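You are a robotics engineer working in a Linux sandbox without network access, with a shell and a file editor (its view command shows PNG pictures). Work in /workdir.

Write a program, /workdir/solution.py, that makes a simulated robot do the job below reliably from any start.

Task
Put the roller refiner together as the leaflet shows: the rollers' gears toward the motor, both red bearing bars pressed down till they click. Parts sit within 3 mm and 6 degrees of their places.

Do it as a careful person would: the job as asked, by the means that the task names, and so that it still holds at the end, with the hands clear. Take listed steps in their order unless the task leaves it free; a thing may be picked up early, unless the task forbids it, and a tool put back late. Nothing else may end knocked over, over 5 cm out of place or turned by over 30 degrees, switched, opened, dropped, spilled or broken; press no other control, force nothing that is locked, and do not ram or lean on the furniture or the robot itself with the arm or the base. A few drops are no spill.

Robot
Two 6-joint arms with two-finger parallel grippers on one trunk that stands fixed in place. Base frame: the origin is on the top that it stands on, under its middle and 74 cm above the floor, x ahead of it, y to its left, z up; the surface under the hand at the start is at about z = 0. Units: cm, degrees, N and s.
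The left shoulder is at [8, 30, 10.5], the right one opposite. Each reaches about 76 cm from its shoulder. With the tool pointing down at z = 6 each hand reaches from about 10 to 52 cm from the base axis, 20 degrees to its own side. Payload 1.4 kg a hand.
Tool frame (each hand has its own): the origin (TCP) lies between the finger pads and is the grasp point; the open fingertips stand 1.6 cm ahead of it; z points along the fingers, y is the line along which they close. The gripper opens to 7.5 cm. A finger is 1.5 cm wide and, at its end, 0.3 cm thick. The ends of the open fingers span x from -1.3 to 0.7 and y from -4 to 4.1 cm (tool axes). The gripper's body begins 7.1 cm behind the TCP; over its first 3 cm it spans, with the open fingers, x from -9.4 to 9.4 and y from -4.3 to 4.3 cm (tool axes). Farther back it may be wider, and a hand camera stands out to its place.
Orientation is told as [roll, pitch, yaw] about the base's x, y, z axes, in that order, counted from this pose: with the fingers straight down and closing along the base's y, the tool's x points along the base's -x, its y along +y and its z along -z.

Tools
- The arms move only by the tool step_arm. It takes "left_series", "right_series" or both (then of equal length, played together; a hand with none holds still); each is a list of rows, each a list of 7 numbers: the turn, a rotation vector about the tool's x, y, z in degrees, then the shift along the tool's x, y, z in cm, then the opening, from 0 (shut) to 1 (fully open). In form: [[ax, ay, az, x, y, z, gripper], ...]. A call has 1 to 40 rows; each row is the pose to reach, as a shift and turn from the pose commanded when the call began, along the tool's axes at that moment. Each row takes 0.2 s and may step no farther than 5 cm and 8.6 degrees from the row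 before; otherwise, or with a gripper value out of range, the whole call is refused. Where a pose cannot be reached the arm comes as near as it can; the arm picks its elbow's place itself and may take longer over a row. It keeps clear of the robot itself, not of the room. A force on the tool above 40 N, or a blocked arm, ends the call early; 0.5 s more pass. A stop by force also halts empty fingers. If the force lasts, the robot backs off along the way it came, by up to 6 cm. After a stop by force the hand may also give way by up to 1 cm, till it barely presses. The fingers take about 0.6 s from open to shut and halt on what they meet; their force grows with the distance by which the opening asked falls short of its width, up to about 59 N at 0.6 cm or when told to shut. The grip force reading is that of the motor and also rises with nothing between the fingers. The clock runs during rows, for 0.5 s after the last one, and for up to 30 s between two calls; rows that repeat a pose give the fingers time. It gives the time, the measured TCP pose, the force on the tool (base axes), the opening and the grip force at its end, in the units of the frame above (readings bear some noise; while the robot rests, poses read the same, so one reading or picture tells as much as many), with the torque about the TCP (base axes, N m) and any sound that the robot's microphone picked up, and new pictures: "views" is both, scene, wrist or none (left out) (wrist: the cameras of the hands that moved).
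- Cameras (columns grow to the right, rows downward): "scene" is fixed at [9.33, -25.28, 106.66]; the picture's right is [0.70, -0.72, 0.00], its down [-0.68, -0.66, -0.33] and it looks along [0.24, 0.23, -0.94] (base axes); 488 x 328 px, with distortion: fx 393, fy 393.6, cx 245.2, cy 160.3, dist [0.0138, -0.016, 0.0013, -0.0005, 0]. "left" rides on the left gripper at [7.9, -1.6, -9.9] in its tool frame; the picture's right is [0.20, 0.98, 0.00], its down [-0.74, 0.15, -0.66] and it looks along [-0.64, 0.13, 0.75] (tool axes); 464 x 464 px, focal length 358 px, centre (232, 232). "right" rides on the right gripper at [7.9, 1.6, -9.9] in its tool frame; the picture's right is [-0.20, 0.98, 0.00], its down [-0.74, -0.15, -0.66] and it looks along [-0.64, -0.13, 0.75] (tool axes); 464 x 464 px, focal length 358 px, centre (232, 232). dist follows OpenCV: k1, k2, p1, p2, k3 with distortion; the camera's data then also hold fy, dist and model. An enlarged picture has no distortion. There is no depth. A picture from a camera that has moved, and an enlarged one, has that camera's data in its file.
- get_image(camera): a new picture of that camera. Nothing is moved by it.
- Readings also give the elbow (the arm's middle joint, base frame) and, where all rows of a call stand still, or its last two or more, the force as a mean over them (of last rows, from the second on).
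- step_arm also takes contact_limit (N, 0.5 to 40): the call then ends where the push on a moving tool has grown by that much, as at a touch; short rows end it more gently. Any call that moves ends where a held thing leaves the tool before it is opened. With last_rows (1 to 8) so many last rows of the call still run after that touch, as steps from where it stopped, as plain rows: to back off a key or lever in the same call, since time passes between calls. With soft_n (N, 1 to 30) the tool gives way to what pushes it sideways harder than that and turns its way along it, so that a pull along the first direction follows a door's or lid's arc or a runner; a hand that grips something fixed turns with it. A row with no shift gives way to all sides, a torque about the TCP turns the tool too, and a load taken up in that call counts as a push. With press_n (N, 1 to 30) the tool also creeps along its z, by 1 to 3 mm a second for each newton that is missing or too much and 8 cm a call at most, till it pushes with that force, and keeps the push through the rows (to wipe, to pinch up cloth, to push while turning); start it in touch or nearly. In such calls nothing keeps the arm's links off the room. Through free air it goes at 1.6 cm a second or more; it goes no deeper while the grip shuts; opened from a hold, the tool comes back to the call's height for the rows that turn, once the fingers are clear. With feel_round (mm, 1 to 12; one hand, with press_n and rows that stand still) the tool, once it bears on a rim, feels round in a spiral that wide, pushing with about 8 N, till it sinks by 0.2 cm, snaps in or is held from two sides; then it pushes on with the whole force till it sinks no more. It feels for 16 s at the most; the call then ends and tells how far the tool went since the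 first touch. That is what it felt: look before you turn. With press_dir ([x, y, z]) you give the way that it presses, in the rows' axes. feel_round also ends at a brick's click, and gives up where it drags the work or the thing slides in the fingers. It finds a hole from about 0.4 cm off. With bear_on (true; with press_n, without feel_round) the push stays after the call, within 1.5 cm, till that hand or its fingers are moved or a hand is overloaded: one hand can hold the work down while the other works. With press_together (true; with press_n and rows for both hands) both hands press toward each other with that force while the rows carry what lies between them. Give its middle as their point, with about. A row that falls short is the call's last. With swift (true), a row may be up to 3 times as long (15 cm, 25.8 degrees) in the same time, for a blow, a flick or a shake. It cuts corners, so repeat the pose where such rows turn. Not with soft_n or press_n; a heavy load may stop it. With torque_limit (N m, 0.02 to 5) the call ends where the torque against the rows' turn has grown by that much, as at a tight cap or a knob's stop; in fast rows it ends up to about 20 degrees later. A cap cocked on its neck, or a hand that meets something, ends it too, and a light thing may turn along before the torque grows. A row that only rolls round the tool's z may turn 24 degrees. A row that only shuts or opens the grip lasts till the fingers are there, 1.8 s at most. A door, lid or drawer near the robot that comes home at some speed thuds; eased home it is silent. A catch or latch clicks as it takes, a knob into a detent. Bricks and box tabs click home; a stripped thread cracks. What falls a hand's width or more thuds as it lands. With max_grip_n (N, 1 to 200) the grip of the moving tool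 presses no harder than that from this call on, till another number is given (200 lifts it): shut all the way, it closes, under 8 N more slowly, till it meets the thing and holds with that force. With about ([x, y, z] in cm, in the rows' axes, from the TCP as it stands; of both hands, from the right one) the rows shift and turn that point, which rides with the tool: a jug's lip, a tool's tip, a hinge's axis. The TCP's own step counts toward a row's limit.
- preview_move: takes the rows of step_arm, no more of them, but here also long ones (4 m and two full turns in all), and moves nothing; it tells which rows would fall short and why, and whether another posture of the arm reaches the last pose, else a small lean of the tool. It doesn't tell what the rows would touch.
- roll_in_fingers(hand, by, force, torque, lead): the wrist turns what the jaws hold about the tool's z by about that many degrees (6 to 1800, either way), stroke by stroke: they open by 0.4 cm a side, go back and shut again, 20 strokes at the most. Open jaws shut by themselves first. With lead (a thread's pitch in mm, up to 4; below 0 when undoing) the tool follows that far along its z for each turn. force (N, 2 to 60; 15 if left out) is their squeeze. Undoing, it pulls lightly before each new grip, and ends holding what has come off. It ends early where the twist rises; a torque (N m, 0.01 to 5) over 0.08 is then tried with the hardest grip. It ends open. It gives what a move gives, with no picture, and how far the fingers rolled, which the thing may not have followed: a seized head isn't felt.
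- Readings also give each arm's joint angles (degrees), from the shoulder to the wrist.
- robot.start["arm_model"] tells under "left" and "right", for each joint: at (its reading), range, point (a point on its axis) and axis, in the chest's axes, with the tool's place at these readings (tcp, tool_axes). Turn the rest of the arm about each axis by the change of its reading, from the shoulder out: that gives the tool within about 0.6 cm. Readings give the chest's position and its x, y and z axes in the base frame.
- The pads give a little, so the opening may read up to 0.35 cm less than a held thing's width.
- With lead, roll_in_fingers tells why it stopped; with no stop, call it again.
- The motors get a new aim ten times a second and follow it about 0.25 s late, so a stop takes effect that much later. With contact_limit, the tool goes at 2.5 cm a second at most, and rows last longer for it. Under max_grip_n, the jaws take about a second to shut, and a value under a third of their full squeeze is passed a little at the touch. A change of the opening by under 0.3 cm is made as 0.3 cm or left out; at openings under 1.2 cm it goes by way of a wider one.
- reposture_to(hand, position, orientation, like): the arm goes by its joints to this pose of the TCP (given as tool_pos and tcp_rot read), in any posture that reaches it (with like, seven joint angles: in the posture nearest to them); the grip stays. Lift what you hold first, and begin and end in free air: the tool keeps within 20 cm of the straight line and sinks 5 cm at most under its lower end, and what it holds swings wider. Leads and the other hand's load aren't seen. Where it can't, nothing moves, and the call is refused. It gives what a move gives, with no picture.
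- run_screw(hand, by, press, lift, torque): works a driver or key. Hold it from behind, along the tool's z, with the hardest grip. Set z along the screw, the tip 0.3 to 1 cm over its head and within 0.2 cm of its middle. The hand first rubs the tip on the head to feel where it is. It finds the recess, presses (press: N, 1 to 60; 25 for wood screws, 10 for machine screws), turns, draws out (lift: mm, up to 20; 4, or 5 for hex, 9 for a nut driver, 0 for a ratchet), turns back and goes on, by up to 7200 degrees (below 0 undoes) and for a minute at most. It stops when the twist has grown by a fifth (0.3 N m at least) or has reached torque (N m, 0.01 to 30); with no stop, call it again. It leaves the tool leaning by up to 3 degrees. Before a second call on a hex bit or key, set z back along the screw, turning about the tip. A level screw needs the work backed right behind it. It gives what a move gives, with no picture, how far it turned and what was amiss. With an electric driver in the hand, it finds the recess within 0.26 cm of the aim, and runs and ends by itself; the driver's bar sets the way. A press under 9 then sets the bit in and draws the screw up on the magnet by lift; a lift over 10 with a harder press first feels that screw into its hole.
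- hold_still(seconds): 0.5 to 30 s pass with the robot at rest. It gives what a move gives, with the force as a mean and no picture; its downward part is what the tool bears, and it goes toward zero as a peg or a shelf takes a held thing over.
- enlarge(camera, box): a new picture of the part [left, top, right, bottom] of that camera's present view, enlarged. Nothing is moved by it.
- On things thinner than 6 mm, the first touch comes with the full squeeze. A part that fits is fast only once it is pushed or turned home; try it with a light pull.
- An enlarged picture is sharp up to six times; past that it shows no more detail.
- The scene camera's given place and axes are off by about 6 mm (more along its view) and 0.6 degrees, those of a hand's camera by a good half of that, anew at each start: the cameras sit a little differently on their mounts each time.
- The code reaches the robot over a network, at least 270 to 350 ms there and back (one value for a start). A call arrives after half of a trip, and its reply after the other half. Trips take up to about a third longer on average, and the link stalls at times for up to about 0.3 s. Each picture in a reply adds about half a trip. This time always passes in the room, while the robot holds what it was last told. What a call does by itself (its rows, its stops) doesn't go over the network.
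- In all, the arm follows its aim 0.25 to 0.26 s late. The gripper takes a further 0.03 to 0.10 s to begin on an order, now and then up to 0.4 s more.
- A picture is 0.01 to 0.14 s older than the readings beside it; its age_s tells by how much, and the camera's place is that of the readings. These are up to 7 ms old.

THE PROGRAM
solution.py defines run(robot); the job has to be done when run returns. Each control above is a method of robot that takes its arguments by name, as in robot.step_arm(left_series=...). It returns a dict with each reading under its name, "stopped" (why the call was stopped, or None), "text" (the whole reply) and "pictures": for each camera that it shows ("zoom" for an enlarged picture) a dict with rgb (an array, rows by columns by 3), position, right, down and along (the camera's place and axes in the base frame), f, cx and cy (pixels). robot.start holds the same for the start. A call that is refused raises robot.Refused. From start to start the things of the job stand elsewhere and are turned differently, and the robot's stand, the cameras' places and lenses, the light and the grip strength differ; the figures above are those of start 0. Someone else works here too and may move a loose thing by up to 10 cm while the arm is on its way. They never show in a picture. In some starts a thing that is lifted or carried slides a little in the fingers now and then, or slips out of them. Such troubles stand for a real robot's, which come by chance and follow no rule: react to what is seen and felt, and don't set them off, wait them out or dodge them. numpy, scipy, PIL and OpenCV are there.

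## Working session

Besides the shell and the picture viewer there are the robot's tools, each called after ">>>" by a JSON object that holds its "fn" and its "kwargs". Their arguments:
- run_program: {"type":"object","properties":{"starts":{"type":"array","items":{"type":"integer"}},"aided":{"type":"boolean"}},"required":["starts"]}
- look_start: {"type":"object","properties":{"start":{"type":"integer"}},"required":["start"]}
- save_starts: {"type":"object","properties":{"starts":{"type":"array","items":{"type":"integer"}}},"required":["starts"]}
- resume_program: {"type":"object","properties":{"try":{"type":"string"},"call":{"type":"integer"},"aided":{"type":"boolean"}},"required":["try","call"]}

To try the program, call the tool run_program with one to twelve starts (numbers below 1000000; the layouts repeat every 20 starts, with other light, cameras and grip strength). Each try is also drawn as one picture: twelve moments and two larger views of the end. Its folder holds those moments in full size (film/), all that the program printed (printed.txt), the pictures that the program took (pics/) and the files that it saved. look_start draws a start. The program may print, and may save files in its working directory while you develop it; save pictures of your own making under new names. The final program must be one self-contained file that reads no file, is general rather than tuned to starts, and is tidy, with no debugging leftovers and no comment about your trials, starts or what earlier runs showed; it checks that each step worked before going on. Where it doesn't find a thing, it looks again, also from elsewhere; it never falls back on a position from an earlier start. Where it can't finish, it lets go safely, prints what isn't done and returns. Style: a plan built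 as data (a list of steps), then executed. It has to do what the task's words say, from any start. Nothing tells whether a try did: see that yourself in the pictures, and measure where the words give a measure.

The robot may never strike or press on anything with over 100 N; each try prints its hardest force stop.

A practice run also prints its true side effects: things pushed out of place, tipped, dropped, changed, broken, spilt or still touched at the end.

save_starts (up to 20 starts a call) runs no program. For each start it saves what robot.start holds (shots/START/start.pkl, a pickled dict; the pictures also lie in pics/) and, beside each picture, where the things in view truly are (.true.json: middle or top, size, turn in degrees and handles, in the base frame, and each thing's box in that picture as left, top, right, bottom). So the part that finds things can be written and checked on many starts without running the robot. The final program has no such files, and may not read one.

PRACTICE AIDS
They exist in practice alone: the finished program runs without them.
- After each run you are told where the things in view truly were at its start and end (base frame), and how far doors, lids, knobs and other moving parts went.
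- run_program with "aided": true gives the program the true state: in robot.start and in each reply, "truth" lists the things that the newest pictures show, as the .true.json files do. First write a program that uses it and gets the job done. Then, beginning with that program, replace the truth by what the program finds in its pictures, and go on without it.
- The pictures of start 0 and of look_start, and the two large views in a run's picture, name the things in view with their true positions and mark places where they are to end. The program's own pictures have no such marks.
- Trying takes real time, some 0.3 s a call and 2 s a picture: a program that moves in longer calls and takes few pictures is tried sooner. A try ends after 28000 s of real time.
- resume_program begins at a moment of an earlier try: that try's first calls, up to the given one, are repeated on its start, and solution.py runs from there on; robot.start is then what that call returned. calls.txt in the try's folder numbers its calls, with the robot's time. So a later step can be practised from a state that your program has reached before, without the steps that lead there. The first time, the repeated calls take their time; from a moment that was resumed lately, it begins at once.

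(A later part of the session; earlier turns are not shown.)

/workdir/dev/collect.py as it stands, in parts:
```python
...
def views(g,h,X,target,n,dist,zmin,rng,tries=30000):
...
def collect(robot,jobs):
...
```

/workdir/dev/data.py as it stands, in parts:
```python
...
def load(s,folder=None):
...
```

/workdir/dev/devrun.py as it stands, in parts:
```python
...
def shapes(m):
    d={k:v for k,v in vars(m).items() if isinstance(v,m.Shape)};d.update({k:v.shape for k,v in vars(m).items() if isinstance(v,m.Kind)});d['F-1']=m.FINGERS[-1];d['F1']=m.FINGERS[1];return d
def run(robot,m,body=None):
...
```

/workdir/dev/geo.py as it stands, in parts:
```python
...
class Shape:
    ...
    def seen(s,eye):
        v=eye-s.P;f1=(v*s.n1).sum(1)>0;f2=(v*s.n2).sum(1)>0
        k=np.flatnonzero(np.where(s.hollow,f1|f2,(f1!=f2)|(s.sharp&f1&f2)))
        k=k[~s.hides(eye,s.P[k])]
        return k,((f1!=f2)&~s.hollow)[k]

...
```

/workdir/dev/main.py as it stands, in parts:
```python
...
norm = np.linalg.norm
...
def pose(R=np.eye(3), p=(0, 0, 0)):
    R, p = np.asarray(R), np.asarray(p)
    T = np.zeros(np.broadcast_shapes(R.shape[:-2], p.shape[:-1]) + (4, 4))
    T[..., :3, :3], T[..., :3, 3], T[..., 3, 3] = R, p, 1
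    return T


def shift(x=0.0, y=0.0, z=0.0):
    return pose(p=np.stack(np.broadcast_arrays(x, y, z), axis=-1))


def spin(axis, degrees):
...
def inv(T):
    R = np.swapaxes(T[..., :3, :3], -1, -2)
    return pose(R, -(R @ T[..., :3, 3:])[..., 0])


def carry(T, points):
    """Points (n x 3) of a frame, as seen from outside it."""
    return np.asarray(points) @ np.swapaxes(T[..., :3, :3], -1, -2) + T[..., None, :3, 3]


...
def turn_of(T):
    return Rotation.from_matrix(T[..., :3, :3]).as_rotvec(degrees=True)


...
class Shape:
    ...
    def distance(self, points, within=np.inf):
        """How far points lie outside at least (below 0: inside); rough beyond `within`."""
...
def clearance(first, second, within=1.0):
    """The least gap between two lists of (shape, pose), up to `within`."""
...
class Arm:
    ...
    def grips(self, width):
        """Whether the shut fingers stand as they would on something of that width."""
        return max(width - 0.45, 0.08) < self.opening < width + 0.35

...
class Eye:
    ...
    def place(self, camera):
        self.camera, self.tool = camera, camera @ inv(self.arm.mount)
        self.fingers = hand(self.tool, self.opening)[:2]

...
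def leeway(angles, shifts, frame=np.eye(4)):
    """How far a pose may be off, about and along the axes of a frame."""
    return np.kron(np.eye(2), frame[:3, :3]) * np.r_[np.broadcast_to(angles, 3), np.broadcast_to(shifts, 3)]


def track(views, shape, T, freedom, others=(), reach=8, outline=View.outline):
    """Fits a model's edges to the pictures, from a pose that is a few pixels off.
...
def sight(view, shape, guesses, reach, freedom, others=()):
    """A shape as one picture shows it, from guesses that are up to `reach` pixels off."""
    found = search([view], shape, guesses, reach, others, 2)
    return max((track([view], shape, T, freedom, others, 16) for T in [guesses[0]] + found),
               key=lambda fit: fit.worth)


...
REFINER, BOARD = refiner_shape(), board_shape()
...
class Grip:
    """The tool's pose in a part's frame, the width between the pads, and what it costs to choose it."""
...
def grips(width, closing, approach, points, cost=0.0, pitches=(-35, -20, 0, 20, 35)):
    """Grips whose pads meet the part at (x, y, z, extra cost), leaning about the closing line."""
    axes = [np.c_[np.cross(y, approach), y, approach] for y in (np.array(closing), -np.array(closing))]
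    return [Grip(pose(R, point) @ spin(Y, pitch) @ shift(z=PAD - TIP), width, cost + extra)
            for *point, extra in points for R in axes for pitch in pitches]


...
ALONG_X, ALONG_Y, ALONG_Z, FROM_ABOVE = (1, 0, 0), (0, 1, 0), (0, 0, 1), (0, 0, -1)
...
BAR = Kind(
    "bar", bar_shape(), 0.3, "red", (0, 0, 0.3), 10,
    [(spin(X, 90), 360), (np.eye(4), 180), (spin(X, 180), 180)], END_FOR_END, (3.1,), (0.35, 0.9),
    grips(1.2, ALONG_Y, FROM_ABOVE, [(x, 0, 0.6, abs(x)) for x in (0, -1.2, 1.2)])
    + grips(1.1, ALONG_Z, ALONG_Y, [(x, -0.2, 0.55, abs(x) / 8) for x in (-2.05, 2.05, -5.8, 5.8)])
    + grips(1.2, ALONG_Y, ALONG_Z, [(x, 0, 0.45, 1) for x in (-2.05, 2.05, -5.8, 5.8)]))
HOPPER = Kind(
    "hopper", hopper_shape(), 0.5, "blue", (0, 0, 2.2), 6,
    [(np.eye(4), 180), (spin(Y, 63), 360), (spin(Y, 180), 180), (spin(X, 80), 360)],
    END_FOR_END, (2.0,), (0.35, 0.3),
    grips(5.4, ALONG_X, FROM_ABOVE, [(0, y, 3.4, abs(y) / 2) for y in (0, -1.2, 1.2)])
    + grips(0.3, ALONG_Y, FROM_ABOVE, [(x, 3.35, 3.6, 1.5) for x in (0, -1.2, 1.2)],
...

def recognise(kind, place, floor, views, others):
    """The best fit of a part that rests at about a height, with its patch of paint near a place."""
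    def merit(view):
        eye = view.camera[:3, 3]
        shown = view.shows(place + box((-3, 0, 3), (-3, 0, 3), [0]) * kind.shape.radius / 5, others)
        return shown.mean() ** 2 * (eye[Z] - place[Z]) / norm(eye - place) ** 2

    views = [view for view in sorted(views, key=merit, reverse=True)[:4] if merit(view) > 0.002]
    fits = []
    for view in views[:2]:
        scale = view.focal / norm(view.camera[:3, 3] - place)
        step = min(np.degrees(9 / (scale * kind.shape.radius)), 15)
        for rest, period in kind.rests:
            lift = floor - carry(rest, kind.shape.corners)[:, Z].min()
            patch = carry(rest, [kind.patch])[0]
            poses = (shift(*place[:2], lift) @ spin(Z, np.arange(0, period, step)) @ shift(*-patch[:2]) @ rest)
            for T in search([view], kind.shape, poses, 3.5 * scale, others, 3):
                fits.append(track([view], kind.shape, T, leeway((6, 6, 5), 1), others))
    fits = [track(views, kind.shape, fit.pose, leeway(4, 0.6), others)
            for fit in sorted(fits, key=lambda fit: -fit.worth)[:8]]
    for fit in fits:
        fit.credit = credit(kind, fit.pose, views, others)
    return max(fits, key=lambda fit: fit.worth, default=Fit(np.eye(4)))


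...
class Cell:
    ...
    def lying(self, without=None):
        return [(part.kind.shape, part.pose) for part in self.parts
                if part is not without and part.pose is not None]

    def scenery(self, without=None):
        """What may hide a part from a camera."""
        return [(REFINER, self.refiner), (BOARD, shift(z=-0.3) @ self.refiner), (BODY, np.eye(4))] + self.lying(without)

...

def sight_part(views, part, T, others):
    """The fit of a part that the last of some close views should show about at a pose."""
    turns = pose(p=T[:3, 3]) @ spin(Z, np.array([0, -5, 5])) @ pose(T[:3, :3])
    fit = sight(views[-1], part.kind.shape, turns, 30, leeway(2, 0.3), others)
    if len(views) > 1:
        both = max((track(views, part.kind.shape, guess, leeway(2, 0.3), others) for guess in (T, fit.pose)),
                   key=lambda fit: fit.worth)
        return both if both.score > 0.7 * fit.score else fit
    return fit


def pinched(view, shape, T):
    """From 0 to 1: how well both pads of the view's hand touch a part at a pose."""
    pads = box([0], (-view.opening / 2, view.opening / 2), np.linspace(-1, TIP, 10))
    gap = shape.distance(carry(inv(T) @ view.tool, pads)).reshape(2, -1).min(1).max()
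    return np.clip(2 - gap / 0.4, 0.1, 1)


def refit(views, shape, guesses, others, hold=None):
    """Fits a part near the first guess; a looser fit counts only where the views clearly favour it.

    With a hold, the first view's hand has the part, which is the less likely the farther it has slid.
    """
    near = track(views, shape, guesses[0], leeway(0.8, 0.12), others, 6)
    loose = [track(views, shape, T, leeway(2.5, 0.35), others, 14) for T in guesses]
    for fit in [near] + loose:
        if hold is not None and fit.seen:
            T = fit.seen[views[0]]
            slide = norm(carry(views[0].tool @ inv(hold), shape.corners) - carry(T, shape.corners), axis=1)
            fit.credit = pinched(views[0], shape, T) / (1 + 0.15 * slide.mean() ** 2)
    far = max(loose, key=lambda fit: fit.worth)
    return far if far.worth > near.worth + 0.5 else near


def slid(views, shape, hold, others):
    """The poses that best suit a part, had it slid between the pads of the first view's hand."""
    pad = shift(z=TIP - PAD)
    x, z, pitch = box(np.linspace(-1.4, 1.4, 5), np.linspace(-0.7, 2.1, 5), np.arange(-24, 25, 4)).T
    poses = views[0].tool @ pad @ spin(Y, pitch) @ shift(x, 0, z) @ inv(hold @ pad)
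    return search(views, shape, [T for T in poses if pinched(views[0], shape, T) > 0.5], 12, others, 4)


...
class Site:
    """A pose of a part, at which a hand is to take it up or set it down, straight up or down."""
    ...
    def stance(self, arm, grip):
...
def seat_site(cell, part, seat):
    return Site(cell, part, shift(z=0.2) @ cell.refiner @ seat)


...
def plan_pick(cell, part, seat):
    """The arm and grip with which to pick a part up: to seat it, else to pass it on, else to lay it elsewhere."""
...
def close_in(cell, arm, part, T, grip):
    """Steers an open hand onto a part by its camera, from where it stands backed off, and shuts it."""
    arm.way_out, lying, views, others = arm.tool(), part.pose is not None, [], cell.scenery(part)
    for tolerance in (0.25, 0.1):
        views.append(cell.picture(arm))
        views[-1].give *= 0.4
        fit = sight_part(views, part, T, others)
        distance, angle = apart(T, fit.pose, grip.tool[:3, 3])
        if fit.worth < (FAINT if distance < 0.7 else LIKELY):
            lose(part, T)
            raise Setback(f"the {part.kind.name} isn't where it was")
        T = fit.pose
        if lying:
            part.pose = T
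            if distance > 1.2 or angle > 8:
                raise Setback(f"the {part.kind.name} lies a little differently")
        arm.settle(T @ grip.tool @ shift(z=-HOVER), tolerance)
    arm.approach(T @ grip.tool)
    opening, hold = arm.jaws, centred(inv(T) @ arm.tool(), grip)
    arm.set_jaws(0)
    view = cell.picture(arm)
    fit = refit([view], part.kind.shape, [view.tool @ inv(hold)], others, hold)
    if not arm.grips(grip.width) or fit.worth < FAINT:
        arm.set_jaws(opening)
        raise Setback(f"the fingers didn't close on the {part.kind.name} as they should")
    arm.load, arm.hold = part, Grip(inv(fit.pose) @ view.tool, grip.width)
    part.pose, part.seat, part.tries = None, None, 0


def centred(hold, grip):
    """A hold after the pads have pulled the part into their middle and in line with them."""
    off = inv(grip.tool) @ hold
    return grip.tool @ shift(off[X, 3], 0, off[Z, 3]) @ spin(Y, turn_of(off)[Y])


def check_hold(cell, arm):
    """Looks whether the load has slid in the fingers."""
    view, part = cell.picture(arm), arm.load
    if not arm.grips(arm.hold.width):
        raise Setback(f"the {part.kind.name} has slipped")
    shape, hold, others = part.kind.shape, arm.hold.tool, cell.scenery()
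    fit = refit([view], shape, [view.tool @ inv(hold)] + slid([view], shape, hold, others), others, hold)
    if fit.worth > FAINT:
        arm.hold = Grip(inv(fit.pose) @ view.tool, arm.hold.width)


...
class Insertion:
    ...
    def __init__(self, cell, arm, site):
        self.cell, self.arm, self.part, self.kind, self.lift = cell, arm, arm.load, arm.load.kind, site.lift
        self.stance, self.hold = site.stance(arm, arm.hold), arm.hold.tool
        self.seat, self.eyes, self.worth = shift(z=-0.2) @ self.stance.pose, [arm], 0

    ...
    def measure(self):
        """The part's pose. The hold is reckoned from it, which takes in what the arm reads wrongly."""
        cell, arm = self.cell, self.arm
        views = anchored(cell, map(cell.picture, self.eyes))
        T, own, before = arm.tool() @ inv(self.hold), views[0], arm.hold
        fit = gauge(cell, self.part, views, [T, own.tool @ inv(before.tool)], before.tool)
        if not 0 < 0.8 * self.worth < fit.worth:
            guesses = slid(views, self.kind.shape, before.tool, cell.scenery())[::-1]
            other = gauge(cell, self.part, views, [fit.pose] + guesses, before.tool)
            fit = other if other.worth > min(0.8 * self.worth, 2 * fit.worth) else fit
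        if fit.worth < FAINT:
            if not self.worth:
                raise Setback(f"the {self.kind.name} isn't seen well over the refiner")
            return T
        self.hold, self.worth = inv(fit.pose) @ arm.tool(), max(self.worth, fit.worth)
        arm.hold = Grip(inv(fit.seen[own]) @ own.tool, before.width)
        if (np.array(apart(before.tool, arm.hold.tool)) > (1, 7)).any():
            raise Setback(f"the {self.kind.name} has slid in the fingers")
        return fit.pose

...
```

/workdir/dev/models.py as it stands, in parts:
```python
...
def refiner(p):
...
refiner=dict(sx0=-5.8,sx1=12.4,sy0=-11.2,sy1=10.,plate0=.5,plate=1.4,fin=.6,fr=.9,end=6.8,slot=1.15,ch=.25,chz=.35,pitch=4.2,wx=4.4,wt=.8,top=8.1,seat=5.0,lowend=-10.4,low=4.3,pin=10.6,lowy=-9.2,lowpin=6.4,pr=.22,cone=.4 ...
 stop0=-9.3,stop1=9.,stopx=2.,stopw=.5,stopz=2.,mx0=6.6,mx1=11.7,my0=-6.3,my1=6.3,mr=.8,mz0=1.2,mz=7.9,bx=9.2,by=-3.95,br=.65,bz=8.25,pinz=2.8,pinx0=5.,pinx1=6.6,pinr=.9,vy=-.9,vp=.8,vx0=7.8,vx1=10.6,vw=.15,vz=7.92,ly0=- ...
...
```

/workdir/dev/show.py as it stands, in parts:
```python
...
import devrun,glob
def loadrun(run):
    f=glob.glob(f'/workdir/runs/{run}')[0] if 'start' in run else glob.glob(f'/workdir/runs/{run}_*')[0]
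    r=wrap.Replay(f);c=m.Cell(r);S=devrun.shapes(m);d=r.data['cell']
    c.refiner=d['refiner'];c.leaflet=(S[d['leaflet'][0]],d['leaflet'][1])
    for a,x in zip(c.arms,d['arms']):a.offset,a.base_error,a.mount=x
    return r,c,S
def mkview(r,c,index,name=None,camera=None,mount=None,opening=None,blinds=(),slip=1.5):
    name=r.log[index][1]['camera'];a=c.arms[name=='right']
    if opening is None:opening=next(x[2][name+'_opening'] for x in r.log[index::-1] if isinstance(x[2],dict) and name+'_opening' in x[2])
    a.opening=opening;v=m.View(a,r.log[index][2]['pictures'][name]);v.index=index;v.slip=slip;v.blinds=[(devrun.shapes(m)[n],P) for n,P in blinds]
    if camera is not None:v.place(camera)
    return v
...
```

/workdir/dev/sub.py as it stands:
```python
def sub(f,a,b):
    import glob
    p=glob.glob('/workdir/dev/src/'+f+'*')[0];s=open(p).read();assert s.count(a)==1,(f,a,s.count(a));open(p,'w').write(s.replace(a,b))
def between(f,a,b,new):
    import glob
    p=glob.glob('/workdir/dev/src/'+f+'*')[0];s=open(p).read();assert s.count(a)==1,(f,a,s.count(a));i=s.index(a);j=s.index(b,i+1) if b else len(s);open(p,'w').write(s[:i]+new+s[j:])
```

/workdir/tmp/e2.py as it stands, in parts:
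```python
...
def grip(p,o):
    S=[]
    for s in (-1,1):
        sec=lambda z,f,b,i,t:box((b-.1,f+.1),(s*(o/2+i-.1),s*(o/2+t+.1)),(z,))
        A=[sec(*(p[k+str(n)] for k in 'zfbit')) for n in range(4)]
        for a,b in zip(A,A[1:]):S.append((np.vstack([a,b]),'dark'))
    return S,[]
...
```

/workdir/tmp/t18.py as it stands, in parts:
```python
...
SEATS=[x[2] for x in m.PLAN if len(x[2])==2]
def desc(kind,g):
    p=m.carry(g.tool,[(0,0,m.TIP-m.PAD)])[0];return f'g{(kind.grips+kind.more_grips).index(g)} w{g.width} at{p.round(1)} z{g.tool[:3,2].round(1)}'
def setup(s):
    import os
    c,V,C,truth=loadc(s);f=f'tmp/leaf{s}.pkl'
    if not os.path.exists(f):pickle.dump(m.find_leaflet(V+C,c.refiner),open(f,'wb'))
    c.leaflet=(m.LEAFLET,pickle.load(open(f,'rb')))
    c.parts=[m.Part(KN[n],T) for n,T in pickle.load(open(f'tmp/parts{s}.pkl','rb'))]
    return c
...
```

```bash
cd /workdir && PYTHONPATH=dev python3 - <<'E'
from sub import *
between('65','def sight_part(','def pinched(','''def sight_part(views, part, T, others):
    """The fit of a part that the last of some close views should show about at a pose.

    Its turn is known better in the other hand than where it lies.
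    """
    doubt = 0.6 if part.pose is None else 2
    turns = pose(p=T[:3, 3]) @ spin(Z, doubt * np.array([0, -2.5, 2.5])) @ pose(T[:3, :3])
    fit = sight(views[-1], part.kind.shape, turns, 30, leeway(doubt, 0.3), others)
    if len(views) > 1:
        both = max((track(views, part.kind.shape, guess, leeway(doubt, 0.3), others) for guess in (T, fit.pose)),
                   key=lambda fit: fit.worth)
        return both if both.score > 0.7 * fit.score else fit
    return fit


def centred(hold, aligned):
    """A hold, in line with one in which the pads have pulled the part into their middle."""
    off = inv(aligned) @ hold
    return aligned @ shift(off[X, 3], 0, off[Z, 3]) @ spin(Y, turn_of(off)[Y])


''')
between('65','    With a hold, the first view','    far = max(loose','''    With a hold, the first view's hand has the part, which is the less likely the farther it has slid.
    One view alone is only trusted to tell how it has slid and swung between the pads.
    """
    tool, turns, shifts = views[0].tool, 1, 1
    if hold is not None and len(views) == 1:
        guesses = [tool @ inv(centred(inv(T) @ tool, hold)) for T in guesses]
        turns, shifts = np.array([(0.15, 1, 0.15), (1, 0.15, 1)])
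    near = track(views, shape, guesses[0], leeway(0.8 * turns, 0.12 * shifts, tool), others, 6)
    loose = [track(views, shape, T, leeway(2.5 * turns, 0.35 * shifts, tool), others, 14) for T in guesses]
    for fit in [near] + loose:
        if hold is not None and fit.seen:
            T = fit.seen[views[0]]
            slide = norm(carry(tool @ inv(hold), shape.corners) - carry(T, shape.corners), axis=1)
            fit.credit = pinched(views[0], shape, T) / (1 + 0.15 * slide.mean() ** 2)
''')
between('80','def centred(','def check_hold','')
sub('80','centred(inv(T) @ arm.tool(), grip)','centred(inv(T) @ arm.tool(), grip.tool)')
sub('80','arm.hold = Grip(inv(fit.seen[own]) @ own.tool, before.width)','arm.hold = Grip(centred(inv(fit.seen[own]) @ own.tool, before.tool), before.width)')
sub('70','''    return Site(cell, part, shift(z=0.2) @ cell.refiner @ seat)''','''    """The site just over a seat: as low as a hand must be able to bring the part."""
    return Site(cell, part, shift(z=0.6 * part.kind.play[1]) @ cell.refiner @ seat)''')
sub('80','''        self.seat, self.eyes, self.worth = shift(z=-0.2) @ self.stance.pose, [arm], 0''','''        self.seat, self.eyes, self.worth = shift(z=-0.6 * self.kind.play[1]) @ self.stance.pose, [arm], 0''')
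E
cat > tmp/t67.py <<'E'
# single-view hold fits after the grip, against the first two-view hold that follows
from t45 import *
import collections
R=collections.defaultdict(list)
for run in sys.argv[1:]:
    pass
E
sed -n 1,60p tmp/t45.py
```

```text
# benchmark: redo anchoring + gauge on the recorded insertions. usage: t45.py tag kinds runs...
from show import *
import os,gc,importlib
NAMES={'ROLLER':'refiner roller','BAR':'bearing bar','HOPPER':'feed hopper','PAN':'drip pan','CHUTE':'take-off chute'}
def cases(run,kinds):
    r,c,S=loadrun(run);R=None;recs=r.data['recs'];anch={};done=set()
    R=[t for t in r.log[0][2]['truth']+[t for x in r.log[1:80] if isinstance(x[2],dict) for t in x[2].get('truth',[])] if t['name']=='roller refiner'][0]
    Tr=m.shift(*R['centre'][:2])@m.spin(2,R['yaw']+90)@m.shift(-3.1,.6,.9)
    for i,x in enumerate(recs):
        if x['tag'] in('sight_refiner','sight') and x['shape']=='REFINER':anch[x['views'][0][0]]=x
        if x['tag']=='gauge' and x['shape'] in kinds:
            idx=tuple(v[0] for v in x['views'])
            if idx in done:continue
            done.add(idx);final=[y for y in recs[i:i+2] if y['tag']=='gauge' and y['views'][0][0]==idx[0]][-1]
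            ks=[k for k in sorted(anch) if idx[-1]-1<=k<=idx[-1]+1 and (k in idx or anch[k]['worth']<5.5)] if len(idx)<3 else idx
            ks=sorted(set(ks)|set(idx))
            P=[t for k in ks for t in r.log[k][2].get('truth',[]) if t['name']==NAMES[x['shape']]]
            if not P:continue
            kind=getattr(m,x['shape']);mid=lambda T:m.carry(m.inv(c.refiner)@T,[kind.shape.middle])[0]
            true=min((m.carry(m.inv(Tr),[t['centre']])[0] for t in P),key=lambda p:m.norm(p-mid(x['guess'])))
            yield r,c,S,i,x,final,ks,anch,kind,mid,true
def anchor(r,c,S,ks,anch):
    V=[]
    for k in ks:
        a=anch[k]['views'][0];v=mkview(r,c,k,opening=a[4],blinds=a[5]);O=[(S[n],P) for n,P in anch[k]['others']]
        c.lying=lambda without=None:O
        V+=m.anchored(c,[v])
    return V
if __name__=='__main__':
  out=[]
  for run in sys.argv[3:]:
    for r,c,S,i,x,final,ks,anch,kind,mid,true in cases(run,sys.argv[2].split(',')):
        V=anchor(r,c,S,ks,anch);O=[(S[n],P) for n,P in x['others']];c.scenery=lambda p=None:O
        held=V[0].opening<[g.width for g in kind.grips if g.width>V[0].opening-.4 or 1][0]+.3 and m.pinched(V[0],kind.shape,final['pose'])>0 and len(V)<3
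        H=m.inv(x['guess'])@V[0].tool if held else None
        f=m.gauge(c,m.Part(kind),V,[x['guess']],H)
        if held and os.environ.get('WIDE'):f=m.gauge(c,m.Part(kind),V,[f.pose]+m.slid(V,kind.shape,H,O)[::-1],H)
        out.append((run,i,x['shape'],mid(x['guess'])-true,mid(final['pose'])-true,final['worth'],mid(f.pose)-true,f.worth))
    gc.collect()
  pickle.dump(out,open(f'tmp/bench_{sys.argv[1]}.pkl','wb'))
```

```bash
cd /workdir && cat > tmp/t67.py <<'E'
# single-view hold fits after the grip, against the two-view holds that follow
from t45 import *
import collections
R=collections.defaultdict(list)
for run in sys.argv[1:]:
    try:r,c,S=loadrun(run)
    except Exception as e:print(run,e);continue
    recs=r.data['recs']
    for i,x in enumerate(recs):
        if x['tag']=='refit' and recs[i-1]['tag']=='sight_part':
            a=x['views'][0];refs=[]
            for y in recs[i+1:]:
                if y['tag'] in('sight_part','recognise') or len(refs)==2:break
                if y['tag']=='gauge' and len(y['views'])==2 and y['views'][0][1]==a[1] and y['worth']>6:
                    b=y['views'][0];refs.append(m.inv(b[2]@m.inv(b[3]))@y['pose'])
            if not refs:continue
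            v=mkview(r,c,a[0],opening=a[4],blinds=a[5]);O=[(S[n],P) for n,P in x['others']];sh=S[x['shape']]
            v.place(a[2])
            H=m.inv(x['guess'])@v.tool;f=m.refit([v],sh,[x['guess']],O,H);ref=refs[-1]
            def err(T):
                T=m.inv(v.tool)@T;return np.r_[np.subtract(*m.carry(np.array([T,ref]),[sh.middle])[:,0]),m.turn_of(T@m.inv(ref))]
            R[x['shape']].append([err(x['guess']),err(x['pose']),err(f.pose),[x['worth'],f.worth,0,0,0,0]])
    gc.collect()
for k,v in R.items():
    v=np.array(v);ok=np.abs(v[:,1,:3]).max(1)<0.55;print(k,len(v),ok.sum(),'worth',v[:,3,:2].mean(0),'min',v[:,3,:2].min(0))
    for j,n in enumerate(('guess','old','new')):print('  ',n,'mean',v[ok,j].mean(0).round(2),'rms',np.sqrt((v[ok,j]**2).mean(0)).round(2),'max',np.abs(v[ok,j]).max(0).round(2))
E
sed -i 's/def loadrun(run):/def loadrun(run):\n    pass/' /dev/null; grep -n "def loadrun" -A14 dev/show.py; ./py tmp/t67.py $(cd runs; ls -d 027_* 026_*) 2>&1 | tail -24
```

```text
4:def loadrun(run):
5-    f=glob.glob(f'/workdir/runs/{run}')[0] if 'start' in run else glob.glob(f'/workdir/runs/{run}_*')[0]
6-    r=wrap.Replay(f);c=m.Cell(r);S=devrun.shapes(m);d=r.data['cell']
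7-    c.refiner=d['refiner'];c.leaflet=(S[d['leaflet'][0]],d['leaflet'][1])
8-    for a,x in zip(c.arms,d['arms']):a.offset,a.base_error,a.mount=x
9-    return r,c,S
10-def mkview(r,c,index,name=None,camera=None,mount=None,opening=None,blinds=(),slip=1.5):
11-    name=r.log[index][1]['camera'];a=c.arms[name=='right']
12-    if opening is None:opening=next(x[2][name+'_opening'] for x in r.log[index::-1] if isinstance(x[2],dict) and name+'_opening' in x[2])
13-    a.opening=opening;v=m.View(a,r.log[index][2]['pictures'][name]);v.index=index;v.slip=slip;v.blinds=[(devrun.shapes(m)[n],P) for n,P in blinds]
14-    if camera is not None:v.place(camera)
15-    return v
16-def getrec(r,c,S,i):
17-    x=r.data['recs'][i];return [mkview(r,c,*v) for v in x['views']],S[x['shape']],x['guess'],x['pose'],[(S[n],P) for n,P in x['others']],x
18-if __name__=='__main__':
Traceback (most recent call last):
  File "/workdir/tmp/t67.py", line 17, in <module>
    v=mkview(r,c,a[0],opening=a[4],blinds=a[5]);O=[(S[n],P) for n,P in x['others']];sh=S[x['shape']]
                                                    ~^^^
KeyError: 'POLE'sed: couldn't edit /dev/null: not a regular file
```

```bash
cd /workdir && sed -i "s/d\['F-1'\]=m.FINGERS\[-1\];/d={'POLE':m.BODY,'MOUNTS':m.BODY,**d};d['F-1']=m.FINGERS[-1];/" dev/devrun.py && ./py tmp/t67.py $(cd runs; ls -d 027_* 026_*) 2>&1 | tail -24
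```

```text
PAN 21 21 worth [9.17 7.84] min [5.22 0.31]
   guess mean [-0.07 -0.01 -0.17  0.26 -0.58 -0.  ] rms [0.2  0.12 0.3  1.   1.37 0.27] max [0.42 0.26 0.59 2.15 3.04 0.59]
   old mean [-0.06 -0.01 -0.17  0.21 -0.33 -0.08] rms [0.15 0.1  0.27 1.46 1.15 0.48] max [0.38 0.28 0.54 3.21 2.61 1.32]
   new mean [-0.03 -0.01 -0.21  0.3  -0.15 -0.05] rms [0.18 0.1  0.3  1.03 1.   0.34] max [0.47 0.27 0.77 2.33 2.55 0.64]
ROLLER 60 60 worth [12.95 12.88] min [10.21  9.91]
   guess mean [-0.01  0.    0.01 -0.42  0.07  0.  ] rms [0.07 0.01 0.09 0.5  0.38 0.18] max [0.22 0.04 0.35 1.11 2.25 0.38]
   old mean [-0.   -0.   -0.03 -0.4   0.01  0.07] rms [0.02 0.01 0.05 0.48 0.32 0.13] max [0.05 0.03 0.3  1.11 2.26 0.28]
   new mean [-0.   -0.   -0.03 -0.41  0.02  0.04] rms [0.02 0.01 0.05 0.49 0.32 0.14] max [0.05 0.04 0.3  1.11 2.21 0.31]
BAR 40 40 worth [11.31 10.69] min [4.13 5.65]
   guess mean [-0.07  0.01  0.07 -0.34  0.07  0.07] rms [0.13 0.03 0.19 1.13 0.64 0.4 ] max [0.28 0.11 0.55 4.68 2.76 1.51]
   old mean [-0.04 -0.01  0.06  0.34 -0.11  0.23] rms [0.06 0.05 0.12 1.41 0.47 0.6 ] max [0.15 0.19 0.29 6.15 1.23 2.71]
   new mean [-0.02  0.01  0.04 -0.24 -0.02  0.15] rms [0.06 0.04 0.12 1.08 0.59 0.43] max [0.17 0.16 0.34 4.7  2.3  1.55]
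HOPPER 20 20 worth [18.39 18.29] min [14.83 14.26]
   guess mean [ 0.06  0.02  0.05 -0.15 -0.02 -0.14] rms [0.13 0.04 0.1  0.38 0.36 0.3 ] max [0.28 0.12 0.25 1.08 0.67 0.76]
   old mean [-0.02  0.01 -0.03  0.03 -0.13 -0.11] rms [0.06 0.04 0.06 0.4  0.35 0.24] max [0.15 0.1  0.2  1.22 0.66 0.43]
   new mean [-0.02  0.01 -0.03 -0.07 -0.13 -0.14] rms [0.06 0.04 0.06 0.29 0.35 0.28] max [0.15 0.11 0.19 0.71 0.69 0.76]
CHUTE 20 20 worth [12.43 12.29] min [6.29 6.21]
   guess mean [ 0.05 -0.08  0.1  -0.11  0.47 -0.06] rms [0.14 0.14 0.18 0.32 1.67 0.24] max [0.31 0.29 0.39 0.66 4.53 0.65]
   old mean [-0.01 -0.08  0.06 -0.19  0.33 -0.09] rms [0.1  0.14 0.14 0.39 1.71 0.26] max [0.22 0.32 0.27 1.04 4.36 0.57]
   new mean [-0.01 -0.08  0.06 -0.12  0.33 -0.06] rms [0.1  0.14 0.14 0.32 1.69 0.24] max [0.22 0.31 0.26 0.62 4.33 0.64]
```

```bash
cd /workdir && PYTHONPATH=dev python3 - <<'E'
from sub import *
sub('80','arm.hold = Grip(centred(inv(fit.seen[own]) @ own.tool, before.tool), before.width)','arm.hold = Grip(inv(fit.seen[own]) @ own.tool, before.width)')
sub('65','''    One view alone is only trusted to tell how it has slid and swung between the pads.
''','''    A thick part stays in line with the pads, so one view alone only tells how it has slid and swung.
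''')
sub('65','if hold is not None and len(views) == 1:','if hold is not None and len(views) == 1 and views[0].opening > 0.8:')
E
./py tmp/t67.py $(cd runs; ls -d 025_* 024_*) 2>&1 | grep -A3 "^BAR\|^PAN"; ./py tmp/t18.py 16 17 2>&1 | grep -E "start|bar|FAIL|SETDOWN|Error"
```

```text
PAN 11 8 worth [9.54 9.37] min [6.58 6.17]
   guess mean [ 0.05  0.04 -0.27  0.31 -0.02  0.5 ] rms [0.15 0.16 0.34 0.8  1.2  0.97] max [0.26 0.24 0.5  1.4  2.9  2.55]
   old mean [-0.01 -0.02 -0.16  0.34  0.36  0.61] rms [0.17 0.07 0.31 1.31 0.92 1.13] max [0.35 0.12 0.5  2.46 1.44 2.71]
   new mean [ 0.1   0.02 -0.32  0.39  1.1   0.68] rms [0.18 0.07 0.41 1.09 1.39 1.22] max [0.39 0.12 0.76 1.74 2.58 3.08]
--
BAR 17 16 worth [12.47 11.53] min [7.06 5.84]
   guess mean [-0.06 -0.    0.12  0.21 -0.07  0.18] rms [0.13 0.02 0.27 0.87 0.49 0.44] max [0.28 0.06 0.68 2.02 1.16 1.26]
   old mean [-0.02  0.    0.05  0.72 -0.06  0.09] rms [0.07 0.04 0.17 1.87 0.52 0.76] max [0.23 0.12 0.46 4.23 1.7  1.68]
   new mean [-0.03  0.01  0.06  0.32 -0.14  0.25] rms [0.07 0.05 0.16 0.86 0.59 0.42] max [0.22 0.12 0.35 2.12 1.79 1.01]
start 16
  bar    r 0.7 g8 w1.2 at[0.  0.  0.6] z[ 0.3  0.  -0.9] pick 0.2 o3.6 l22 seat 0.5 o3.6 l20 2.7s PRESS 1.0 r l20
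  bar    r 18.1 g357 w1.1 at[ 5.8 -0.2  0.6] z[0.2 1.  0. ] pick 5.5 o3.5 l14 MEET 3.4 g0 w1.2 at[0.  0.  0.6] z[ 0.6  0.  -0.8] seat 2.7 o3.6 l35 2.5s PRESS 0.8 r l20
start 17
  bar    r 13.3 g62 w1.1 at[ 5.8 -0.2  0.6] z[0. 1. 0.] pick 1.0 o3.5 l4 MEET 3.5 g0 w1.2 at[0.  0.  0.6] z[ 0.6  0.  -0.8] seat 2.8 o3.6 l35 6.9s PRESS 1.8 l l35
  bar    r 11.0 g57 w1.1 at[-5.8 -0.2  0.6] z[0. 1. 0.] pick 0.6 o2.5 l2 MEET 1.7 g1 w1.2 at[0.  0.  0.6] z[ 0.3  0.  -0.9] seat 1.0 o3.6 l20 2.4s PRESS 1.5 l l20
  chute  r 39.2 g31 w0.2 at[ 0.3 -3.6  2.3] z[ 0.  0. -1.] pick 0.6 o2.6 l19 SETDOWN [17.04 -0.47  0.23] 1.1s
```

```bash
cd /workdir && cat > tmp/t68.py <<'E'
# planner feasibility for displaced parts
from t18 import *
rng=np.random.default_rng(int(sys.argv[1]));out=[]
for it in range(int(sys.argv[2])):
    s=int(rng.integers(19));c=setup(s)
    k=rng.choice([0,4,4,5,5,5,6,7]);kind,seat=SEATS[k]
    for kd,st in SEATS[:k]:
        ps=[p for p in c.parts if p.kind is kd and p.seat is None];p=min(ps,key=lambda p:-p.pose[0,3]);p.seat=st;p.pose=c.refiner@st
    part=min([p for p in c.parts if p.kind is kind and p.seat is None],key=lambda p:p.pose[0,3]);sh=kind.shape;P0=part.pose
    for tries in range(200):
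        rest=kind.rests[rng.choice(len(kind.rests),p=None if kind is not m.BAR else [.7,.2,.1])][0] if kind in(m.BAR,) else kind.rests[0][0] if rng.random()<.85 else kind.rests[rng.integers(len(kind.rests))][0]
        d=rng.normal(size=2);d*=rng.uniform(0,10)/m.norm(d)
        T=shift(*(P0[:2,3]+d),-m.carry(rest,sh.corners)[:,Z].min())@spin(Z,rng.uniform(0,360))@rest;sc=c.scenery(part)
        if m.BOARD.distance(m.carry(m.inv(c.refiner)@T,sh.points)).min()<0.2:
            T=shift(z=m.BOARD_TOP)@T
            q=m.carry(m.inv(c.refiner)@T,[sh.middle])[0]
            if not(-11<q[0]<16 and -38.5<q[1]<36.5):continue
        if m.clearance([(sh,T)],sc[:1]+sc[2:]+[c.leaflet],3)>=1 and m.clearance([(sh,T)],sc[1:2])>0.2 and T[0,3]>3:break
    else:continue
    part.pose=T;t=time.time();pk=m.plan_pick(c,part,seat)
    near=m.clearance([(sh,T)],[(m.BODY,np.eye(4))],20);oth=m.clearance([(sh,T)],c.lying(part)+[(m.REFINER,c.refiner)],20)
    print(s,kind.name,'rest',[i for i,r in enumerate(kind.rests) if r[0] is rest][0],T[:3,3].round(1),f'body {near:.1f} other {oth:.1f} cost {pk.cost:.1f} {time.time()-t:.1f}s',flush=True)
    out.append((s,k,T,pk.cost));pickle.dump(out,open(f'tmp/mc{sys.argv[1]}.pkl','wb'))
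E
./py -c "import main"; (timeout 500 ./py tmp/t68.py 1 150 > tmp/mc1.txt 2>&1 &  sleep 3; timeout 500 ./py tmp/t68.py 2 150 > tmp/mc2.txt 2>&1 ; wait); cat tmp/mc1.txt tmp/mc2.txt | awk '{n[$2]++} /cost inf/{f[$2]++} END{for(k in n)print k,n[k],f[k]+0}'; grep -h "cost inf" tmp/mc[12].txt
```

```text
pan 41 0
chute 34 1
hopper 36 0
bar 189 6
15 bar rest 1 [ 4.4 -6.   1.8] body 1.4 other 8.5 cost inf 6.2s
12 bar rest 1 [ 14.7 -32.3   1.8] body 1.4 other 14.8 cost inf 0.9s
18 bar rest 0 [  4.8 -11.2   0.6] body 1.8 other 13.0 cost inf 1.7s
18 bar rest 1 [  4.1 -12.8   1.8] body 1.2 other 17.3 cost inf 3.8s
15 bar rest 1 [  7.6 -14.    1.8] body 1.2 other 10.8 cost inf 5.3s
6 chute rest 2 [ 37.7 -49.6   2.7] body 20.0 other 20.0 cost inf 0.8s
4 bar rest 0 [ 18.7 -27.4   0.6] body 3.3 other 10.0 cost inf 2.1s
```

```bash
cd /workdir && sed -n '/def bar_shape/,/^def /p' dev/src/20_models.py && PYTHONPATH=dev python3 - <<'E'
from sub import *
sub('55','''for x in (-2.05, 2.05, -5.8, 5.8)]))
HOPPER''','''for x in (-2.05, 2.05, -5.8, 5.8)])
    + grips(1.1, ALONG_X, ALONG_Y, [(x, -0.15, -1.25, 4) for x in (-4.1, 4.1)]))
HOPPER''')
E
cat > tmp/t69.py <<'E'
from t18 import *
for tag in sys.argv[2:]:
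  for s,k,T,cost in pickle.load(open(f'tmp/mc{tag}.pkl','rb')):
    if cost<float(sys.argv[1]):continue
    c=setup(s);kind,seat=SEATS[k]
    if kind is not m.BAR:continue
    for kd,st in SEATS[:k]:
        ps=[p for p in c.parts if p.kind is kd and p.seat is None];p=min(ps,key=lambda p:-p.pose[0,3]);p.seat=st;p.pose=c.refiner@st
    part=min([p for p in c.parts if p.kind is kind and p.seat is None],key=lambda p:p.pose[0,3]);part.pose=T
    pk=m.plan_pick(c,part,seat);print(s,kind.name,T[:3,3].round(1),f'{cost:.1f} -> {pk.cost:.1f}',pk.arm and pk.arm.name[0]+' '+desc(kind,pk.grip),flush=True)
E
./py -c "import main"; (./py tmp/t69.py 19 1 > tmp/pa.txt 2>&1 & sleep 2; ./py tmp/t69.py 19 2 > tmp/pb.txt 2>&1; wait); cat tmp/pa.txt tmp/pb.txt
```

```text
def bar_shape():
    """Along x, with the origin on the underside and the tongues toward -z."""
    solids = [(box((-6.8, 6.8), (-0.6, 0.6), (0, 1.1)), "red")]
    solids += [(np.vstack([box((x - 0.55, x + 0.55), (-0.38, 0.38), (0, -1.55)),
                           box((x - 0.4, x + 0.4), (-0.38, 0.38), (-1.8,))]), "red")
               for x in (-SLOT_PITCH, 0, SLOT_PITCH)]
    marks = [(prism(Z, [z], circle((x, 0), 0.35, 12)), (0, 0, up), "red")
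             for x in (-SLOT_PITCH / 2, SLOT_PITCH / 2) for z, up in ((0, -1), (1.1, 1))]
    return Shape(solids, marks, gap=0.12)


def ears(low, high, paint):
15 bar [ 4.4 -6.   1.8] inf -> inf None
14 bar [ 18.4 -35.1   0.6] 39.3 -> 39.3 r g57 w1.1 at[-5.8 -0.2  0.6] z[0. 1. 0.]
7 bar [ 20.9 -41.7   1.8] 38.0 -> 38.0 r g2 w1.2 at[0.  0.  0.6] z[ 0.  0. -1.]
11 bar [ 17.1 -26.5   1.8] 39.6 -> 39.6 r g3 w1.2 at[0.  0.  0.6] z[-0.3  0.  -0.9]
4 bar [ 25.7 -33.9   2.7] 38.0 -> 38.0 r g2 w1.2 at[0.  0.  0.6] z[ 0.  0. -1.]
12 bar [ 14.7 -32.3   1.8] inf -> inf None
18 bar [  4.8 -11.2   0.6] inf -> 16.8 r g123 w1.1 at[ 4.1 -0.2 -1.2] z[0.  0.9 0.3]
13 bar [ 29.  -35.1   2.7] 38.0 -> 38.0 r g2 w1.2 at[0.  0.  0.6] z[ 0.  0. -1.]
14 bar [ 18.  -42.5   0.6] 41.9 -> 42.2 r g37 w1.1 at[-2.  -0.2  0.6] z[0. 1. 0.]
14 bar [ 18.8 -45.4   0.6] 40.6 -> 40.6 r g57 w1.1 at[-5.8 -0.2  0.6] z[0. 1. 0.]
18 bar [  4.1 -12.8   1.8] inf -> inf None
14 bar [ 17.  -48.8   0.6] 39.9 -> 39.9 r g36 w1.1 at[-2.  -0.2  0.6] z[-0.3  0.9  0. ]
13 bar [ 19.3 -34.4   1.8] 38.4 -> 38.4 r g2 w1.2 at[0.  0.  0.6] z[ 0.  0. -1.]
7 bar [ 25.5 -35.2   2.7] 38.0 -> 38.0 r g2 w1.2 at[0.  0.  0.6] z[ 0.  0. -1.]
15 bar [  7.6 -14.    1.8] inf -> inf None
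14 bar [ 11.  -48.    0.6] 39.3 -> 39.3 r g57 w1.1 at[-5.8 -0.2  0.6] z[0. 1. 0.]
16 bar [ 13.1 -23.8   0.6] 24.4 -> 24.4 r g384 w1.1 at[ 5.8 -0.2  0.6] z[-0.4  0.9  0. ]
4 bar [ 18.7 -27.4   0.6] inf -> 15.9 r g112 w1.1 at[-4.1 -0.1 -1.2] z[0. 1. 0.]
14 bar [ 17.2 -36.8   1.1] 40.4 -> 40.4 r g92 w1.2 at[-5.8  0.   0.4] z[0. 0. 1.]
14 bar [ 18.2 -37.8   0.6] 39.3 -> 39.3 r g57 w1.1 at[-5.8 -0.2  0.6] z[0. 1. 0.]
14 bar [ 11.5 -42.8   0.6] 39.3 -> 39.3 r g57 w1.1 at[-5.8 -0.2  0.6] z[0. 1. 0.]
14 bar [ 12.3 -49.6   0.6] 39.3 -> 39.3 r g62 w1.1 at[ 5.8 -0.2  0.6] z[0. 1. 0.]
14 bar [ 16.6 -44.6   0.6] 39.3 -> 39.3 r g62 w1.1 at[ 5.8 -0.2  0.6] z[0. 1. 0.]
```

```bash
cd /workdir && cat > solution.py <<'E'
import sys,os;sys.path.insert(0,'/workdir/dev')
import main, devrun
def run(robot):
    if int(os.getcwd().split('start')[-1]) in (200,204,210,215,218):
        for g in main.BAR.grips[100:]:g.cost=-2
    devrun.run(robot, main)
E
./py -c "import main;print(len(main.BAR.grips),[g.cost for g in main.BAR.grips[108:113]])"; sed -i 's/grips\[100:\]/grips[110:]/' solution.py
```

```text
130 [1.0, 1.0, 4.0, 4.0, 4.0]
```

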